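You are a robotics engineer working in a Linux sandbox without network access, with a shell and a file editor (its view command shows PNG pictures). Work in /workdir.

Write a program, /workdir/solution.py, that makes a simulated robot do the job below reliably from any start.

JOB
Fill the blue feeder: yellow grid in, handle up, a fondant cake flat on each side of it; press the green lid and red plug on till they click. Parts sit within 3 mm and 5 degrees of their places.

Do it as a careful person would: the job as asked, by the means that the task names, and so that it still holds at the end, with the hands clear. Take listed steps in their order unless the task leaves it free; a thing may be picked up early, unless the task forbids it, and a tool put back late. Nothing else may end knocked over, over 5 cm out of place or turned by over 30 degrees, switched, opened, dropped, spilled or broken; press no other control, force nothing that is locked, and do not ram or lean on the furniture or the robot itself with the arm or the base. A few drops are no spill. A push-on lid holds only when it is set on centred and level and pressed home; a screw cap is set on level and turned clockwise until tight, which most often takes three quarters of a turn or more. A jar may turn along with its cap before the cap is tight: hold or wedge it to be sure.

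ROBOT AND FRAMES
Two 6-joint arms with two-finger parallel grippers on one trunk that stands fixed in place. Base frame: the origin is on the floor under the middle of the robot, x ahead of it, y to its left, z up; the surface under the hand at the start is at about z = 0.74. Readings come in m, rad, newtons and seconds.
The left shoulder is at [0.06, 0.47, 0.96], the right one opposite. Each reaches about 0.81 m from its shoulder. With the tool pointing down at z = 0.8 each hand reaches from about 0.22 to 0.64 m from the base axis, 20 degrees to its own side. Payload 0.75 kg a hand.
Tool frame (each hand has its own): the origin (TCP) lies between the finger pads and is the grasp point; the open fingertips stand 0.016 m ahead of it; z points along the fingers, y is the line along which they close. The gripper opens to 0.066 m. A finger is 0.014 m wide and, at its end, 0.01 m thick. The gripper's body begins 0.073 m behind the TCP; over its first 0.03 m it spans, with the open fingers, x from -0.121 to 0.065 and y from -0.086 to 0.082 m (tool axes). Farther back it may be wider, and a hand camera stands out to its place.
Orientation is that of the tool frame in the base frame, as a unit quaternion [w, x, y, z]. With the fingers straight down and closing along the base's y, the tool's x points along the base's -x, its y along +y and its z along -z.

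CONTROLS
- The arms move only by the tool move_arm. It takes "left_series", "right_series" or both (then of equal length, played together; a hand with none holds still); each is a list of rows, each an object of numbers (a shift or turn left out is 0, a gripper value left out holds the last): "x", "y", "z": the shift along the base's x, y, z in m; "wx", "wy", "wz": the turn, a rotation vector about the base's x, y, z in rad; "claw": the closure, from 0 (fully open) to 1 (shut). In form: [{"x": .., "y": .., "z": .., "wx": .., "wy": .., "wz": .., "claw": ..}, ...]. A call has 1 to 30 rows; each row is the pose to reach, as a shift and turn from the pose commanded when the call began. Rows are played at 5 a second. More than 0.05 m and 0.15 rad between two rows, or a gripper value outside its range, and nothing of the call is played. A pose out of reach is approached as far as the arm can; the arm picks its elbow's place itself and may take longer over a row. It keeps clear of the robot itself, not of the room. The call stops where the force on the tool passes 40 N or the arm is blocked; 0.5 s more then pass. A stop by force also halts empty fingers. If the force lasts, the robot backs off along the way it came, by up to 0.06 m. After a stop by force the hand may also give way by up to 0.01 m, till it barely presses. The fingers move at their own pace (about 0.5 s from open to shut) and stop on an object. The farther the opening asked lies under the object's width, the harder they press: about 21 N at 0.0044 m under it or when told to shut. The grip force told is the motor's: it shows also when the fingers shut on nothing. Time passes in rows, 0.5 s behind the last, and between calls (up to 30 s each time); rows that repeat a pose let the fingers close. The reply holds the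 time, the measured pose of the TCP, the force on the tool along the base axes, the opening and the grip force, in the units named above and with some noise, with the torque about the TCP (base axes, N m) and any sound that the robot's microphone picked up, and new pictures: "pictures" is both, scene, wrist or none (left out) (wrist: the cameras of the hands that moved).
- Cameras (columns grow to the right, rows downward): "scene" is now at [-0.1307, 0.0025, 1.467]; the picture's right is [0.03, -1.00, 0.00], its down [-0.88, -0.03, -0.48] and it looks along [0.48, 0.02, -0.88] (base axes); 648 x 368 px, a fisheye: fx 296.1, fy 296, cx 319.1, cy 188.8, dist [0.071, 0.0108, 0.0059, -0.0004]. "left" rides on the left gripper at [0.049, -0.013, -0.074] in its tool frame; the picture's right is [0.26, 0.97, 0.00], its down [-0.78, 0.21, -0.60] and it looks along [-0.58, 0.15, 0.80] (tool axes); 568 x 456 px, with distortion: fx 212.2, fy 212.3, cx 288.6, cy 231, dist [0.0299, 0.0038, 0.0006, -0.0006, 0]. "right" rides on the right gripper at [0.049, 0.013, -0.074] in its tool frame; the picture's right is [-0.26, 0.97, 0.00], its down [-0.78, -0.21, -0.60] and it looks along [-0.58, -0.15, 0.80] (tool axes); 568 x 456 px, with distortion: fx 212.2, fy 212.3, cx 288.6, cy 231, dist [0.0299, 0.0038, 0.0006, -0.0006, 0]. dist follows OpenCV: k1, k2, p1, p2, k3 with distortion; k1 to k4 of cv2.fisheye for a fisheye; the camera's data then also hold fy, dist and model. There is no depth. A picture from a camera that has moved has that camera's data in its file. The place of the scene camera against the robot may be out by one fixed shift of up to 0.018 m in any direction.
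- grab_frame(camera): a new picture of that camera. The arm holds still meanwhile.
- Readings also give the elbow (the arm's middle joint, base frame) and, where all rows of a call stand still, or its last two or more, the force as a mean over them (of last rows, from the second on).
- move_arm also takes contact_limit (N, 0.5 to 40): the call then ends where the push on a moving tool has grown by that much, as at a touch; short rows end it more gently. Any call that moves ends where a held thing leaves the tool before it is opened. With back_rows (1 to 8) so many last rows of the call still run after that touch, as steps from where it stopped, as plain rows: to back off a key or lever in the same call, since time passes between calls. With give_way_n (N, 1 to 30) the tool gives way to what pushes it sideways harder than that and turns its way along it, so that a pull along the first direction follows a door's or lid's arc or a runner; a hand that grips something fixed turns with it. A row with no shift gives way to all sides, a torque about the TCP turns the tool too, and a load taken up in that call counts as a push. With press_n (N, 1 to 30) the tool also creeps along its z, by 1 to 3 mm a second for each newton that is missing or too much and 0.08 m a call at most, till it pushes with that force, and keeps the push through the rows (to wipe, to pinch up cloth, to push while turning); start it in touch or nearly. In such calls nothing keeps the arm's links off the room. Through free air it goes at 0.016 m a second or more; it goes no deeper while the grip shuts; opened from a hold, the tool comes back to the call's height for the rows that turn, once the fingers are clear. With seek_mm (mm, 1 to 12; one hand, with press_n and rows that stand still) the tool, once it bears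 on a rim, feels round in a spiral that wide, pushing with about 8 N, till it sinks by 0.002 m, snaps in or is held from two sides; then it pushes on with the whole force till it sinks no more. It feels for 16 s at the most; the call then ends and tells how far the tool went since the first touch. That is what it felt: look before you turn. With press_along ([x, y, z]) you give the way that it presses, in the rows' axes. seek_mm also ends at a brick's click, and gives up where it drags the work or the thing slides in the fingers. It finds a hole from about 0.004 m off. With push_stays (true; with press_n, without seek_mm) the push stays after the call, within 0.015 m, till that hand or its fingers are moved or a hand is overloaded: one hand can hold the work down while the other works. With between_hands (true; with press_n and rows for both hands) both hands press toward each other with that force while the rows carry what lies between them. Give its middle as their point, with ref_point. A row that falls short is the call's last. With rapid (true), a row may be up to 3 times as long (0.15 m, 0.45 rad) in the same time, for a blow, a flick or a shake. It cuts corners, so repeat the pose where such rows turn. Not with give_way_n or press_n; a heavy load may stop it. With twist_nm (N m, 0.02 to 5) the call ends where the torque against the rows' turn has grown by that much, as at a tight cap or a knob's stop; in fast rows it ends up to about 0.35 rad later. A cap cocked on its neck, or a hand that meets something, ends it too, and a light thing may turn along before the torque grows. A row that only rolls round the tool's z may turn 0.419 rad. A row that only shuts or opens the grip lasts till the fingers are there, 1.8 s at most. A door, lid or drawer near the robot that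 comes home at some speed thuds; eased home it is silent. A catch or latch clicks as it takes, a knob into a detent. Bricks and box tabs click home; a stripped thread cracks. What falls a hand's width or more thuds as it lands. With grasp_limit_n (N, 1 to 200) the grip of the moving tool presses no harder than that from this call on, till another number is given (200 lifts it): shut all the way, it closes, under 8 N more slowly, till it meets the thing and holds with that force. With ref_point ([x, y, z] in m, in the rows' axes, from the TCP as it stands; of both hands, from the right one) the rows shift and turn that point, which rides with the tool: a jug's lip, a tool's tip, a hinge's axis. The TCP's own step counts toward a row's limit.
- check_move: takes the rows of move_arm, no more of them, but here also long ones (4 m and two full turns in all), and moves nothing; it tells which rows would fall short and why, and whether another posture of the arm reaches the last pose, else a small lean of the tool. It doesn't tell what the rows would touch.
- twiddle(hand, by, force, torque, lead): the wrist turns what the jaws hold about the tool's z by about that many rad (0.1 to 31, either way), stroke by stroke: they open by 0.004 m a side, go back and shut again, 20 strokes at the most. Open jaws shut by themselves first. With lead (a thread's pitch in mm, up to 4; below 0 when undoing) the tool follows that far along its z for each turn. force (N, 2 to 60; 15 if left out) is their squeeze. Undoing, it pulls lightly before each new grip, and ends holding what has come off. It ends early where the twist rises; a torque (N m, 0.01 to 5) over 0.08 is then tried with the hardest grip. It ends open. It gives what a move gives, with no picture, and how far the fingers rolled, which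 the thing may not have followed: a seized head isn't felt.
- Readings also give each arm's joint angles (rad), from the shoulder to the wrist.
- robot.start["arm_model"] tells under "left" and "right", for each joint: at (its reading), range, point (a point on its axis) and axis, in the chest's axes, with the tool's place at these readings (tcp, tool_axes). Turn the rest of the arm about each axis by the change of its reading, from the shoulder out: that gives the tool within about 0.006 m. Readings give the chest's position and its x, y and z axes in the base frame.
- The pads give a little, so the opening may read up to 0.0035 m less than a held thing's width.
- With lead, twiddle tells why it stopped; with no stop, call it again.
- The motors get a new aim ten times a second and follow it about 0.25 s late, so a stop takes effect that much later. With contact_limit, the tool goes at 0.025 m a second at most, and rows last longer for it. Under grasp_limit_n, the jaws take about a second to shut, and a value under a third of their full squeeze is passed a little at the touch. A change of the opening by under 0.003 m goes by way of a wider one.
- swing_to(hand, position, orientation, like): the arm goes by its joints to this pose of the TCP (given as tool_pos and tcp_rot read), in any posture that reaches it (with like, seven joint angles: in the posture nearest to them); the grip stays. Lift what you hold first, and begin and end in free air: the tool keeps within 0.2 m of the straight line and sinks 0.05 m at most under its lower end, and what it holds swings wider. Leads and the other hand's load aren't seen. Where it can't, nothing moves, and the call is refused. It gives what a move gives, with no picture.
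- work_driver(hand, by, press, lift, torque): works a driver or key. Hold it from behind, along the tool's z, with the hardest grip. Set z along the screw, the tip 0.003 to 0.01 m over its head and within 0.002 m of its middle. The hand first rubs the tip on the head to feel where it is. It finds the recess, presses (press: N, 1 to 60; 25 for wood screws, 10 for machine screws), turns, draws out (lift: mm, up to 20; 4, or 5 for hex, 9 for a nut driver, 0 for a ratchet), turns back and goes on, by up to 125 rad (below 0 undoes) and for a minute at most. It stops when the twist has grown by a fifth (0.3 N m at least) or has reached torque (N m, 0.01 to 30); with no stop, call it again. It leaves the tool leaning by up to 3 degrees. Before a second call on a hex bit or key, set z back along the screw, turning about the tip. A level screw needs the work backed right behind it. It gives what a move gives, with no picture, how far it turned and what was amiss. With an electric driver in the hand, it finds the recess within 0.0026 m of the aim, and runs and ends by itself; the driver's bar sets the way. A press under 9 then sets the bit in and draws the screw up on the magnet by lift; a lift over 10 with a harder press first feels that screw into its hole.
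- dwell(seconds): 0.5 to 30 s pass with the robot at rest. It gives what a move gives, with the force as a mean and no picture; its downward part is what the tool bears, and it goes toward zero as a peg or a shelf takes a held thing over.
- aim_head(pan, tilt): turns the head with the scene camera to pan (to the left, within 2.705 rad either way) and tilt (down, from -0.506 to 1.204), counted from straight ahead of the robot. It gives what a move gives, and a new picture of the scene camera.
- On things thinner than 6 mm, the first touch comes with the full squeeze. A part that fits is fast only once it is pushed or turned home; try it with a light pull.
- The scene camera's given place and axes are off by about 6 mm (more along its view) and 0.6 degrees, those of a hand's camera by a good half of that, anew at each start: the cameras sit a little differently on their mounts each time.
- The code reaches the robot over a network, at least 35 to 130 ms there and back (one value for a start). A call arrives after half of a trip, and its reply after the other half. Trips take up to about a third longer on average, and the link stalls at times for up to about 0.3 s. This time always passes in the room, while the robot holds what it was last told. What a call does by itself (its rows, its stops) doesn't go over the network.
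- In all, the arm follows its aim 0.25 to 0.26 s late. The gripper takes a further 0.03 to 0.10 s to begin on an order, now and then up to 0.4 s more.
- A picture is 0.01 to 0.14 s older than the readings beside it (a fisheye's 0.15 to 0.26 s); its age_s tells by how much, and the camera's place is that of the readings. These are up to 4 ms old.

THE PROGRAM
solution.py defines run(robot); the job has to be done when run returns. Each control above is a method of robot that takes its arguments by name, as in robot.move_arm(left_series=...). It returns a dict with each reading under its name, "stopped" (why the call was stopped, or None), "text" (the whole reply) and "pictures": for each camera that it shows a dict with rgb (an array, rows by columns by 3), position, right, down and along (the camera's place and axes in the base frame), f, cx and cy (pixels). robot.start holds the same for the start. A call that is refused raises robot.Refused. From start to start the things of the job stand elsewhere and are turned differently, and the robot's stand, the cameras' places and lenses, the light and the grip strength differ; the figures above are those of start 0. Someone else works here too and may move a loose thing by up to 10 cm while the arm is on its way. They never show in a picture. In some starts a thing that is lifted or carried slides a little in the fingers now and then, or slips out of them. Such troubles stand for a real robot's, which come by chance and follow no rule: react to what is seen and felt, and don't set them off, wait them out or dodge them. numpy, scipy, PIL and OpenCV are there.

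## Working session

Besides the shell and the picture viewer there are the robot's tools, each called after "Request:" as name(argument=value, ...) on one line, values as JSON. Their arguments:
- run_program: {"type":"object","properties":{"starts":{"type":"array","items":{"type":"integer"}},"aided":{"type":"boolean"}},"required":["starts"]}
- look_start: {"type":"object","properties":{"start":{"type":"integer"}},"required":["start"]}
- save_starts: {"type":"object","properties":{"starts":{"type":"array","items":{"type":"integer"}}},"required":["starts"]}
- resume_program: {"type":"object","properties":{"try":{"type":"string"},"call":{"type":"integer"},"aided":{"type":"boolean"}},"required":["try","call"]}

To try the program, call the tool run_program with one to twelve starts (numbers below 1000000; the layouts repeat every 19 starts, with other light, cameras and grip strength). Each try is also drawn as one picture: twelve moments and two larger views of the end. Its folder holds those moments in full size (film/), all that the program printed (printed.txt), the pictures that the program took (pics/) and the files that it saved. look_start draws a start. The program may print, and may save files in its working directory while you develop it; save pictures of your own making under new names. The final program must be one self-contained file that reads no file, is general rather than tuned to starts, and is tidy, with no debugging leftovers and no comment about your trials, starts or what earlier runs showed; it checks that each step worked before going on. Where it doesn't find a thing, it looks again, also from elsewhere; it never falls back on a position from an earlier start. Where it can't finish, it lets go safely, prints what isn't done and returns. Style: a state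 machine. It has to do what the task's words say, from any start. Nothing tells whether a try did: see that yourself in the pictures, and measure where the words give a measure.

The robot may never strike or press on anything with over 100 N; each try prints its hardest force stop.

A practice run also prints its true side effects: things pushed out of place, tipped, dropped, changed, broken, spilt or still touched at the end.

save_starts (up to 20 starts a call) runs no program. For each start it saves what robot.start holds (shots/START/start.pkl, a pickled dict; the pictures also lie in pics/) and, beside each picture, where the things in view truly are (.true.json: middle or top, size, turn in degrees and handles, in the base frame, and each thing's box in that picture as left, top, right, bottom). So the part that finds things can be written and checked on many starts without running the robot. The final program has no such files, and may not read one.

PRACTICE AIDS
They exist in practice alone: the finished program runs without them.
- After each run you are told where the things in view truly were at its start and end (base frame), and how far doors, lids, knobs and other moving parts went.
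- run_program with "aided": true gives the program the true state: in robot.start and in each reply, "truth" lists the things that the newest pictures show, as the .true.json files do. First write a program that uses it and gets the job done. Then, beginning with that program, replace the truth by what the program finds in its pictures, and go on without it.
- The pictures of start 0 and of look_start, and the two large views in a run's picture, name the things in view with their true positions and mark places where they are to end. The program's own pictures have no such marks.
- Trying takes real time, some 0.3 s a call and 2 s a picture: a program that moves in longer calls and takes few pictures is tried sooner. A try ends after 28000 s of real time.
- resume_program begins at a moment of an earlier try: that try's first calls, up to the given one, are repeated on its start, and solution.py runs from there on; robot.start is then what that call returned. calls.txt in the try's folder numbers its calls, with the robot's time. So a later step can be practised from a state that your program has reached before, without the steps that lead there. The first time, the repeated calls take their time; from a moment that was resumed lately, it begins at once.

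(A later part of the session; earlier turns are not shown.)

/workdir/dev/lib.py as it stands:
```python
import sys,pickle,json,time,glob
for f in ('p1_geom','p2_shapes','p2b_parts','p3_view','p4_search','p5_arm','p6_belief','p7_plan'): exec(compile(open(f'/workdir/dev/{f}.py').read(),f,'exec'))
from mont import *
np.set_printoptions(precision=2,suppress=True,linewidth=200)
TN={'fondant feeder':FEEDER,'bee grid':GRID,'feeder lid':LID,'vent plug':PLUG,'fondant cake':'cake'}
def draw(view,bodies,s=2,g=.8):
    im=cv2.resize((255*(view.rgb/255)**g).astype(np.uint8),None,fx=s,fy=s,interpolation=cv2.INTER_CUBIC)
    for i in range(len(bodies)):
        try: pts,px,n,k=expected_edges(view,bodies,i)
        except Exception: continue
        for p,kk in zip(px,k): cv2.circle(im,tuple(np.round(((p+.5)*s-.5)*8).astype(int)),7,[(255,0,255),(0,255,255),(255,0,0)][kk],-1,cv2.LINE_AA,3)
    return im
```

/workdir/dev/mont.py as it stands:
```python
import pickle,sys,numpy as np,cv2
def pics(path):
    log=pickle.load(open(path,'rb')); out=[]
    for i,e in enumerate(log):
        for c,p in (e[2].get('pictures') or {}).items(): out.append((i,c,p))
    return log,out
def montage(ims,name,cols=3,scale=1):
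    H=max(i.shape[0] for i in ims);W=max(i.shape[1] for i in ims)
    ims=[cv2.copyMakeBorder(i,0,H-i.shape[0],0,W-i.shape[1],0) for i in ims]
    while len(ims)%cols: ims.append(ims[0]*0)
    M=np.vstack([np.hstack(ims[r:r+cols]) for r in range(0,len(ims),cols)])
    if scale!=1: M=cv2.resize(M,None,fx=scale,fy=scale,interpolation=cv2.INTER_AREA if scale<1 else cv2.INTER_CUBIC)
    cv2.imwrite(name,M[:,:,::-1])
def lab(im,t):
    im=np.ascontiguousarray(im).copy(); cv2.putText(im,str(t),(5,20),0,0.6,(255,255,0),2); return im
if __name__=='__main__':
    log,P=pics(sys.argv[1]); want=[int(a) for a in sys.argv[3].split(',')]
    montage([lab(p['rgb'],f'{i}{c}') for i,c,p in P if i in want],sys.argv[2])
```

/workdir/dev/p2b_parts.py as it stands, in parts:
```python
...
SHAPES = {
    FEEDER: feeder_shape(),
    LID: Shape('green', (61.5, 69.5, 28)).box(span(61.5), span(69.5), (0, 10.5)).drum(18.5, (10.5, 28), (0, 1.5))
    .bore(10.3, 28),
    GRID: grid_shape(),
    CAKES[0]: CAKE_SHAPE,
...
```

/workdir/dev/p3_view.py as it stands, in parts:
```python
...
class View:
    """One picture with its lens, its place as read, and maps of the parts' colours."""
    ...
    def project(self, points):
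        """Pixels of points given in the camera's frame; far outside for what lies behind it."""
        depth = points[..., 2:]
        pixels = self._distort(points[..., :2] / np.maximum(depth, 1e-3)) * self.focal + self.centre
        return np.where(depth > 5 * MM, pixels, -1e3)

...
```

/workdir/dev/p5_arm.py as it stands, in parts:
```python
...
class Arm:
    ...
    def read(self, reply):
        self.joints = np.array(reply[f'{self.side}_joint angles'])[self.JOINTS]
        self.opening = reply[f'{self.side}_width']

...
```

Request:
run_program(starts=[0], aided=true)

```text
start 0: the program ran to its end; ended at 548 s after 203 calls; force stops 0; side effects: none; picture: runs/005_start0/film.png
truly, at the start (base frame, m): fondant feeder middle [0.34, 0.064, 0.767], turned -94.0 degrees; bee grid middle [0.319, 0.212, 0.762], turned -97.0 degrees; fondant cake middle [0.406, 0.47, 0.759], turned 162.0 degrees; fondant cake middle [0.329, 0.319, 0.759], turned 171.0 degrees; feeder lid middle [0.335, -0.087, 0.754], turned -100.0 degrees; vent plug middle [0.354, -0.201, 0.751], turned 70.0 degrees; marker pen middle [0.53, 0.13, 0.749], turned -82.0 degrees; silicone spatula middle [0.56, 0.36, 0.746], turned -86.0 degrees; top wax paper sheet middle [0.614, -0.193, 0.741]; middle wax paper sheet middle [0.613, -0.195, 0.741]; bottom wax paper sheet middle [0.612, -0.197, 0.74]; kitchen scale middle [0.34, -0.335, 0.749], turned -90.0 degrees; wire bow middle [0.548, 0.7, 0.75], turned -90.0 degrees; opened carton front flap middle [0.788, 0.117, 0.985], turned to -0.0 degrees (shut 0.0, open 150.0)
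truly, at the end (base frame, m): fondant feeder middle [0.313, 0.055, 0.767], turned -100.0 degrees; feeder lid middle [0.313, 0.055, 0.8], turned 80.0 degrees; vent plug middle [0.313, 0.055, 0.817], turned -132.0 degrees; kitchen scale tare button middle [0.264, -0.39, 0.759], slid to -0.0 (shut 0.0, open 0.002); kitchen scale middle [0.34, -0.335, 0.749], turned -90.0 degrees; wire bow middle [0.548, 0.7, 0.75], turned -90.0 degrees; silicone spatula middle [0.56, 0.36, 0.746], turned -86.0 degrees
truly, parts that move: opened carton front flap turns from 0 (shut) to 150 (open) degrees: -0 at the start, -0 to -0 on the way, -0 at the end; kitchen scale tare button slides from 0 (shut) to 2 (open) mm: -0 at the start, -0 to -0 on the way, -0 at the end; opened carton left flap turns from 0 (shut) to 150 (open) degrees: -0 at the start, -0 to -0 on the way, -0 at the end
 grid [19.3 -20.1 3.0 0.3 -0.6 -4.8] clicks 0;  first cake [2.8 4.6 9.3 0.4 -3.4 -0.3] clicks 0;  second cake [5.1 -0.9 7.6 -0.5 -3.1 1.7] clicks 0;  lid [0.1 0.1 0.1 -0.2 -0.2 -0.2] clicks 0;  plug [-1.4 0.6 -1.8 -0.2 2.0 0.0] clicks 0
```

```bash
cd /workdir; cut -c1-230 runs/005_start0/trace.txt | head -150; wc -l solution.py
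```

```text
  0 == survey 
  4 == choose 
  4 plan grid left 4.4 tilt 0
  4 == approach grid
  9    see l:grid 0.26/111/-1  l:feed -  s:grid 0.86/161/2  s:feed 0.91/234/3
 11    see l:grid 0.98/375/3
 14    see l:grid 0.95/325/0
 14 grip error [-1.1 0.7 -0.3 0.3 0.1 -0.0]
 14 == grasp grid
 15 width 0.003
 17    see l:grid 0.97/319/0  s:grid 0.88/122/1
 17 in hand [0.6 -0.1 -0.6 0.2 0.2 -0.2]
 17 == carry grid
 22    TEXT stops so far: 1 | stopped in row 19 (right hand): the arm was blocked (hand on the other arm); the commanded pose is now the measured one
 22 STOPPED stopped in row 19 (right hand): the arm was blocked (hand on the other arm); the commanded pose is now the measured one
 23    TEXT stops so far: 1
 23    see l:grid 0.98/318/0  l:feed 0.11/2/-1  r:grid 0.89/39/4  r:feed 0.90/55/2  s:grid 0.77/83/0  s:feed 0.81/110/1
 23 in hand [0.6 -0.0 -0.6 0.3 0.2 -0.2]
 23 == align grid
 24    TEXT stops so far: 1
 25    TEXT stops so far: 1
 25    see l:grid 0.96/326/1  l:feed 0.86/56/2  r:grid 0.85/29/1  r:feed 0.89/42/0  s:grid 0.79/117/1  s:feed 0.85/90/0
 25 offset [-6.3 8.4 8.7 0.4 0.1 1.8]
 26    TEXT stops so far: 1
 27    TEXT stops so far: 1
 27    see l:grid 0.96/324/0  l:feed 0.90/78/3  r:grid 0.85/29/3  r:feed 0.89/42/2  s:grid 0.72/106/1  s:feed 0.85/91/0
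 27 offset [-2.0 6.7 1.4 0.4 -0.7 2.2]
 28    TEXT stops so far: 1
 29    TEXT stops so far: 1
 29    see l:grid 0.97/326/0  l:feed 0.85/40/0  r:grid 0.84/26/6  r:feed 0.89/44/3  s:grid 0.68/106/0  s:feed 0.85/83/0
 29 offset [-4.7 3.6 -0.2 -0.4 0.2 1.6]
 30    TEXT stops so far: 1
 31    TEXT stops so far: 1
 31    see l:grid 0.97/326/0  l:feed 0.88/71/2  r:grid 0.85/29/3  r:feed 0.89/43/3  s:grid 0.71/109/2  s:feed 0.84/86/0
 31 offset [-4.6 6.2 -0.7 0.1 0.4 1.1]
 32    TEXT stops so far: 1
 33    TEXT stops so far: 1
 33    see l:grid 0.97/325/0  l:feed 0.85/67/2  r:grid 0.86/30/2  r:feed 0.89/43/2  s:grid 0.79/120/1  s:feed 0.82/81/0
 33 offset [-3.1 4.9 -2.4 0.1 -0.1 1.2]
 34    TEXT stops so far: 1
 34 == lower grid
 35    TEXT stops so far: 1
 36    TEXT stops so far: 1
 36    see l:grid 0.89/264/308  l:feed 0.94/139/286  r:grid -  r:feed 0.89/40/1  s:grid 0.52/32/0  s:feed 0.72/108/3
 36 offset [0.9 -0.6 35.4 -0.8 2.6 0.0]
 37    TEXT stops so far: 1
 38    TEXT stops so far: 1
 38    see l:grid 0.87/233/0  l:feed 0.50/65/-1  r:grid -  r:feed 0.00/0/-1  s:grid 0.10/15/-1  s:feed 0.22/23/-1
 38 offset [19.5 -20.0 3.5 0.3 -0.7 -4.8] clicks 0
 38 == release grid
 39    TEXT stops so far: 1
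 40    TEXT stops so far: 1
 41    TEXT stops so far: 1
 41    see l:feed 0.73/120/246  l:grid 0.38/97/-1  r:feed -  r:grid -  s:feed 0.81/104/7  s:grid 0.00/2/-1
 41 FINAL offset grid [19.3 -20.1 3.0 0.3 -0.6 -4.8] clicks 0
 41 == choose grid
 41 plan first cake left 1.3 tilt 0
 41 == approach first cake
 42    TEXT stops so far: 1
 43    TEXT stops so far: 1
 44    TEXT stops so far: 1
 45    TEXT stops so far: 1
 46    TEXT stops so far: 1
 47    TEXT stops so far: 1
 47    see l:firs 0.87/86/4  l:feed -  s:firs 0.86/149/1  s:feed 0.81/149/5
 48    TEXT stops so far: 1
 49    TEXT stops so far: 1
 49    see l:firs 0.82/81/10
 50    TEXT stops so far: 1
 51    TEXT stops so far: 1
 52    TEXT stops so far: 1
 52    see l:firs 0.81/80/2
 52 grip error [0.4 0.2 0.7 -0.1 0.1 0.3]
 52 == grasp first cake
 53    TEXT stops so far: 1
 53 width 0.0415
 54    TEXT stops so far: 1
 55    TEXT stops so far: 1
 55    see l:firs 0.83/74/1  s:firs 0.76/106/0
 55 in hand [0.0 0.2 1.2 0.1 -1.0 0.7]
 55 == carry first cake
 56    TEXT stops so far: 1
 57    TEXT stops so far: 1
 58    TEXT stops so far: 1
 59    TEXT stops so far: 1
 60    TEXT stops so far: 1
 60    see l:firs 0.81/60/1  l:feed 0.85/96/1  r:firs 0.83/82/16  r:feed 0.91/205/22  s:firs 0.78/65/5  s:feed 0.84/111/3
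 60 in hand [0.1 0.9 1.2 -1.4 -0.8 0.2]
 60 == align first cake
 61    TEXT stops so far: 1
 62    TEXT stops so far: 1
 62    see l:firs 0.82/61/3  l:feed 0.88/97/3  r:firs 0.81/91/22  r:feed 0.92/197/3  s:firs 0.67/44/4  s:feed 0.77/84/1
 62 offset [-0.8 -1.1 1.9 -0.4 -0.3 -0.5]
 63    TEXT stops so far: 1
 64    TEXT stops so far: 1
 64    see l:firs 0.80/59/3  l:feed 0.87/92/2  r:firs 0.78/93/22  r:feed 0.92/198/3  s:firs 0.67/45/3  s:feed 0.79/89/2
 64 offset [-1.0 0.0 -1.5 -0.3 -0.2 -0.1]
 65    TEXT stops so far: 1
 66    TEXT stops so far: 1
 66    see l:firs 0.79/60/6  l:feed 0.86/75/3  r:firs 0.73/81/17  r:feed 0.94/200/1  s:firs 0.59/44/4  s:feed 0.77/87/1
 66 offset [0.1 -1.0 -0.4 -0.3 0.1 0.2]
 67    TEXT stops so far: 1
 68    TEXT stops so far: 1
 68    see l:firs 0.79/59/6  l:feed 0.87/94/2  r:firs 0.74/82/20  r:feed 0.95/225/6  s:firs 0.70/50/2  s:feed 0.78/88/1
 68 offset [-1.4 0.2 0.6 -0.0 -0.1 -0.2]
 69    TEXT stops so far: 1
 70    TEXT stops so far: 1
 70    see l:firs 0.83/63/6  l:feed 0.86/79/5  r:firs 0.69/78/17  r:feed 0.94/196/4  s:firs 0.58/44/2  s:feed 0.74/85/2
 70 offset [0.8 0.0 0.0 -0.1 0.1 0.1]
 71    TEXT stops so far: 1
 71 == lower first cake
 72    TEXT stops so far: 1
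 73    TEXT stops so far: 1
 73    see l:firs 0.67/50/37  l:feed 0.89/108/2  r:firs 0.87/86/50  r:feed 0.95/205/0  s:firs 0.50/39/-1  s:feed 0.80/83/1
 73 offset [-1.5 -1.6 35.7 -0.6 1.4 -1.7]
 74    TEXT stops so far: 1
 75    TEXT stops so far: 1
 75    see l:firs 0.73/54/15  l:feed 0.79/130/20  r:firs 0.46/66/-1  r:feed 0.94/215/9  s:firs 0.35/16/-1  s:feed 0.72/85/1
 75 offset [1.8 1.8 11.8 2.3 -2.5 1.8] clicks 0
 75 == release first cake
 76    TEXT stops so far: 1
 77    TEXT stops so far: 1
 78    TEXT stops so far: 1
 78    see l:feed 0.82/210/32  l:firs 0.58/43/7  r:feed 0.92/218/1  r:firs 0.34/36/-1  s:feed 0.77/110/2  s:firs 0.64/26/1
 78 FINAL offset first cake [2.8 4.6 9.3 0.4 -3.4 -0.3] clicks 0
 78 == choose first cake
 78 plan second cake left 1.3 tilt 0
 78 == approach second cake
 79    TEXT stops so far: 1
 80    TEXT stops so far: 1
 81    TEXT stops so far: 1
 82    TEXT stops so far: 1
 83    TEXT stops so far: 1
 83    see l:seco 0.83/82/3  l:feed -  s:seco 0.73/133/2  s:feed 0.81/151/3
 84    TEXT stops so far: 1
 85    TEXT stops so far: 1
 85    see l:seco 0.71/70/8
 86    TEXT stops so far: 1
 87    TEXT stops so far: 1
 88    TEXT stops so far: 1
 88    see l:seco 0.86/85/3
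 88 grip error [-1.6 0.2 -1.4 -0.3 0.4 -0.2]
 89    TEXT stops so far: 1
 89 grip error [3.1 -0.2 1.7 0.3 -0.4 -0.1]
 89 == grasp second cake
 90    TEXT stops so far: 1
 90 width 0.0417
 91    TEXT stops so far: 1
 92    TEXT stops so far: 1
 92    see l:seco 0.80/70/1  s:seco 0.76/111/2
1262 solution.py
```

View /workdir/runs/005_start0/film.png

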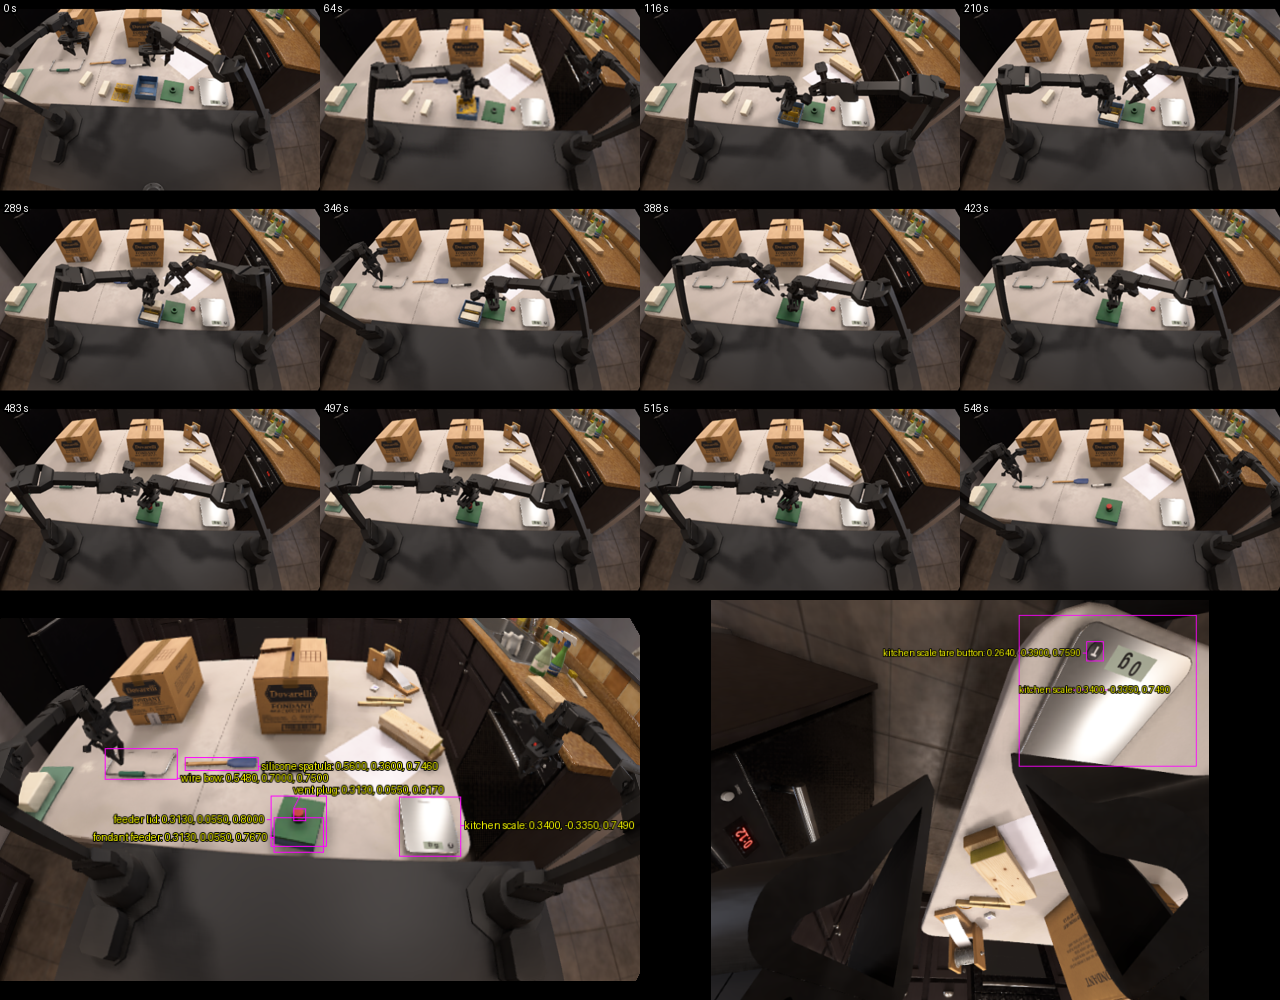

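```bash
cd /workdir; grep -v "TEXT stops so far: .$" runs/005_start0/trace.txt | cut -c1-260 | sed -n '88,400p' | grep -v "^\(left\|right\)_\(tcp\|joint\|elbow\|grip\)\|^chest\|^head\|^left"
cat > dev/ov.py <<'E'
exec(open('/workdir/dev/lib.py').read())
# usage: ov.py run calls(comma) [cams] [crop px] [scale]
log=pickle.load(open(f'runs/{sys.argv[1]}/log.pkl','rb'))
cams=sys.argv[3] if len(sys.argv)>3 else 'lrs'
ims=[]
for i in map(int,sys.argv[2].split(',')):
    name,kw,rep,ex=log[i]
    for c,p in (rep.get('pictures') or {}).items():
        if c[0] not in cams: continue
        v=View(p); b=ex.get('bodies',{}).get(c,[]); bodies=[(SHAPES[n],q) for n,q in b]
        s=4 if c=='scene' else 1.5
        if 'raw' in sys.argv: bodies=[]
        im=draw(v,bodies,s)
        pts=[v.project(q[:3,3]) for n,q in b if n==ex['names'][0]]
        cx,cy=(pts[0]*s if pts else np.array(im.shape[1::-1])/2)
        W,H=620,520
        x0=int(np.clip(cx-W/2,0,im.shape[1]-W)); y0=int(np.clip(cy-H/2,0,im.shape[0]-H))
        ims.append(lab(im[y0:y0+H,x0:x0+W],f'{i}{c}'))
montage(ims,'my/a.png',3)
E
python3 dev/ov.py 005_start0 23,41,68
```

```text
104    see l:seco 0.76/66/10  l:feed 0.66/126/3  r:seco 0.71/100/26  r:feed 0.90/154/3  s:seco 0.73/58/1  s:feed 0.78/99/0
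104 offset [-1.3 0.7 0.4 0.1 0.0 0.2]
106    see l:seco 0.76/65/9  l:feed 0.71/105/3  r:seco 0.67/94/27  r:feed 0.93/154/6  s:seco 0.68/55/1  s:feed 0.80/102/0
106 offset [0.1 0.5 -0.7 -0.3 -0.1 0.0]
106 == lower second cake
108    see l:seco 0.84/72/8  l:feed 0.70/120/2  r:seco 0.79/95/20  r:feed 0.87/139/2  s:seco 0.75/56/1  s:feed 0.79/101/0
108 offset [-0.9 0.1 37.7 0.2 0.2 0.1]
110    see l:seco 0.87/50/5  l:feed 0.91/126/12  r:seco 0.51/53/11  r:feed 0.91/171/10  s:seco 0.71/30/0  s:feed 0.76/110/1
110 offset [1.0 -1.0 14.4 1.1 -0.9 0.0] clicks 0
110 == release second cake
113    see l:feed 0.79/187/4  l:seco 0.51/40/22  r:feed 0.89/200/2  r:seco 0.44/40/-1  s:feed 0.81/136/2  s:seco 0.44/22/-1
113 FINAL offset second cake [5.1 -0.9 7.6 -0.5 -3.1 1.7] clicks 0
113 == choose second cake
113 plan lid right 0.5 tilt -10
113 == approach lid
119    see r:lid 0.91/181/8  r:feed 0.92/149/6  s:lid 0.88/176/4  s:feed 0.85/166/3
121    see r:lid 0.91/189/2
124    see r:lid 0.87/153/4
124 grip error [2.8 1.2 2.1 0.2 -0.2 0.1]
125 grip error [-0.6 -1.2 0.0 -0.0 -0.0 0.0]
125 == grasp lid
126 width 0.0373
128    see r:lid 0.80/146/0  s:lid 0.80/113/2
128 in hand [-1.2 -0.0 -1.4 0.3 -0.4 -0.2]
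128 == carry lid
134    see r:lid 0.79/148/1  r:feed -  l:lid 0.88/161/5  l:feed 0.91/126/31  s:lid 0.90/109/5  s:feed 0.81/66/1
134 in hand [-1.1 0.1 -1.0 0.0 -0.7 -0.2]
134 == align lid
136    see r:lid 0.83/154/0  r:feed -  l:lid 0.84/209/1  l:feed 0.85/91/1  s:lid 0.93/120/1  s:feed 0.82/33/0
136 offset [3.4 1.1 1.4 -0.1 -0.5 0.3]
138    see r:lid 0.83/151/0  r:feed -  l:lid 0.68/205/3  l:feed 0.94/87/1  s:lid 0.95/125/3  s:feed 0.84/27/0
138 offset [3.7 -0.4 -3.6 -0.1 -0.5 -0.0]
140    see r:lid 0.81/150/0  r:feed -  l:lid 0.89/201/4  l:feed 0.78/98/9  s:lid 0.95/125/2  s:feed 0.87/33/0
140 offset [-2.8 1.3 3.4 0.1 0.7 -0.2]
142    see r:lid 0.81/147/0  r:feed -  l:lid 0.83/231/3  l:feed 0.94/87/2  s:lid 0.94/124/2  s:feed 0.84/27/0
142 offset [0.1 -1.0 -0.8 0.1 -0.3 0.4]
144    see r:lid 0.83/150/0  r:feed -  l:lid 0.87/218/1  l:feed 0.73/97/6  s:lid 0.94/121/0  s:feed 0.82/33/0
144 offset [-0.5 0.4 1.9 -0.1 0.3 -0.4]
145 == lower lid
147    see r:lid 0.84/152/0  r:feed -  l:lid 0.88/242/2  l:feed 0.88/62/0  s:lid 0.95/129/1  s:feed 0.82/23/-1
147 offset [-0.1 0.3 1.0 -0.1 -0.1 -0.0] clicks 0
147 == press lid
148 PRESS t: 403.1
right_tool_pos: [0.307, 0.0438, 0.8216]
right_contact_force: [-2.5, -5.1, 9.4]
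right_mean force: [-2.63, -4.97, 9.73]
right_moment: [-0.12, 0.06, -0.02]
right_width: 0.0373
right joints allow a turn about the tool's z of: [0.524, -5.585]
stops so far: 1
149    see r:lid 0.82/151/0  r:feed -  l:lid 0.88/247/1  l:feed 0.93/85/0  s:lid 0.91/116/1  s:feed 0.81/21/-1
149 offset [-0.6 0.4 0.9 -0.0 -0.1 -0.2] clicks 0
150 PRESS t: 409.5
right_tool_pos: [0.3081, 0.0461, 0.8209]
right_contact_force: [-2.3, -4.3, 16.8]
right_mean force: [-2.38, -4.78, 15.45]
right_moment: [-0.29, 0.13, 0.07]
right_width: 0.0373
right joints allow a turn about the tool's z of: [0.524, -5.585]
stops so far: 1
151    see r:lid 0.83/154/0  r:feed -  l:lid 0.90/250/1  l:feed 0.92/62/6  s:lid 0.95/127/1  s:feed 0.82/23/-1
151 offset [-0.7 0.5 0.8 0.1 -0.2 -0.1] clicks 0
152    TEXT heard: snap | stops so far: 1
152 PRESS t: 416.1
right_tool_pos: [0.3101, 0.0507, 0.8179]
right_contact_force: [-4.9, -11.6, 27.7]
right_mean force: [-3.84, -8.41, 24.96]
right_moment: [-0.41, 0.58, 0.25]
right_width: 0.0373
right joints allow a turn about the tool's z of: [0.524, -5.585]
heard: snap
stops so far: 1
153    see r:lid 0.85/158/2  r:feed -  l:lid 0.88/253/4  l:feed 0.93/74/29  s:lid 0.93/117/1  s:feed 0.81/21/-1
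153 offset [0.1 0.2 -0.2 -0.1 -0.2 -0.1] clicks 0
153 == release lid
156    see r:feed -  r:lid 0.85/142/12  l:feed 0.91/63/8  l:lid 0.90/265/3  s:feed 0.81/21/-1  s:lid 0.92/160/1
156 FINAL offset lid [0.1 0.1 0.1 -0.2 -0.2 -0.2] clicks 0
156 == choose lid
156 plan plug right 0.6 tilt 10
156 == approach plug
159    see r:plug 0.91/75/3  r:lid -  s:plug 0.89/57/1  s:lid 0.97/193/2
161    see r:plug 0.89/77/2
164    see r:plug 0.90/77/4
164 grip error [3.1 3.3 2.7 0.4 -0.4 0.2]
165 grip error [-2.2 -0.7 0.1 0.1 0.2 -0.1]
165 == grasp plug
166 width 0.029
168    see r:plug 0.71/56/0  s:plug 0.00/0/-1
168 in hand [0.6 -0.3 -0.3 0.5 -1.2 -0.3]
168 == carry plug
177    see r:plug 0.80/56/1  r:lid 0.92/141/3  l:plug -  l:lid 0.79/38/2  s:plug 0.80/27/0  s:lid 0.91/138/1
177 in hand [0.8 -0.2 -0.5 0.1 -0.8 -0.3]
177 == align plug
179    see r:plug 0.70/48/0  r:lid 0.94/133/1  l:plug -  l:lid 0.83/38/2  s:plug 0.75/15/-1  s:lid 0.90/111/1
179 offset [0.3 -1.1 0.1 -0.4 0.2 -0.0]
181    see r:plug 0.80/56/0  r:lid 0.93/139/4  l:plug -  l:lid 0.83/39/2  s:plug 0.67/14/-1  s:lid 0.91/113/1
181 offset [0.8 -0.5 -2.1 -0.3 0.3 -0.0]
183    see r:plug 0.69/47/1  r:lid 0.89/131/5  l:plug -  l:lid 0.84/38/1  s:plug 0.71/20/-1  s:lid 0.92/115/0
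183 offset [-0.7 1.6 4.6 0.1 0.1 0.0]
185    see r:plug 0.78/56/0  r:lid 0.93/132/0  l:plug -  l:lid 0.88/42/3  s:plug 0.59/10/-1  s:lid 0.88/112/0
185 offset [0.1 -0.5 -1.9 -0.2 0.3 -0.0]
187    see r:plug 0.69/51/1  r:lid 0.90/134/4  l:plug -  l:lid 0.83/38/0  s:plug 0.74/21/-1  s:lid 0.90/113/0
187 offset [-0.9 2.8 2.9 0.1 -0.2 0.0]
188 == lower plug
190    see r:plug 0.79/58/0  r:lid 0.93/135/1  l:plug -  l:lid 0.86/43/1  s:plug 0.71/12/-1  s:lid 0.91/103/0
190 offset [-0.4 0.2 3.3 -0.2 0.2 -0.0] clicks 0
190 == press plug
191    TEXT heard: snap | stops so far: 1
191 PRESS t: 507.8
right_tool_pos: [0.3087, 0.0533, 0.8365]
right_contact_force: [-0.7, -0.6, 11.0]
right_mean force: [-1.02, -1.68, 9.9]
right_moment: [-0.19, 0.17, 0.05]
right_width: 0.0287
right joints allow a turn about the tool's z of: [2.793, -3.142]
heard: snap
stops so far: 1
192    see r:plug 0.75/37/0  r:lid 0.92/138/3  l:plug -  l:lid 0.88/45/1  s:plug 0.63/15/-1  s:lid 0.90/102/1
192 offset [-0.2 0.0 -0.8 -0.6 1.1 -0.0] clicks 0
193 PRESS t: 513.9
right_tool_pos: [0.3103, 0.0556, 0.8364]
right_contact_force: [-3.7, -6.8, 15.9]
right_mean force: [-2.7, -4.67, 15.91]
right_moment: [-0.18, 0.05, 0.02]
right_width: 0.0287
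right joints allow a turn about the tool's z of: [2.793, -3.142]
stops so far: 1
194    see r:plug 0.68/38/0  r:lid 0.93/137/8  l:plug -  l:lid 0.89/47/0  s:plug 0.00/0/-1  s:lid 0.85/101/1
194 offset [-0.4 0.1 -1.1 -0.8 1.0 -0.0] clicks 0
195 PRESS t: 520.0
right_tool_pos: [0.3134, 0.061, 0.8334]
right_contact_force: [-4.6, -9.4, 26.9]
right_mean force: [-3.03, -6.11, 25.48]
right_moment: [-0.15, 0.06, 0.0]
right_width: 0.0287
right joints allow a turn about the tool's z of: [2.793, -3.142]
stops so far: 1
196    see r:plug 0.67/39/2  r:lid 0.69/95/30  l:plug -  l:lid 0.89/50/12  s:plug 0.00/1/-1  s:lid 0.77/94/1
196 offset [-2.1 0.6 -2.1 -0.3 1.3 0.0] clicks 0
196 == release plug
199    see r:lid 0.82/147/19  r:plug 0.88/54/3  l:lid 0.88/45/10  l:plug -  s:lid 0.77/58/1  s:plug 0.00/0/-1
199 FINAL offset plug [-1.4 0.6 -1.8 -0.2 2.0 0.0] clicks 0
199 == choose plug
199 == finish plug
```

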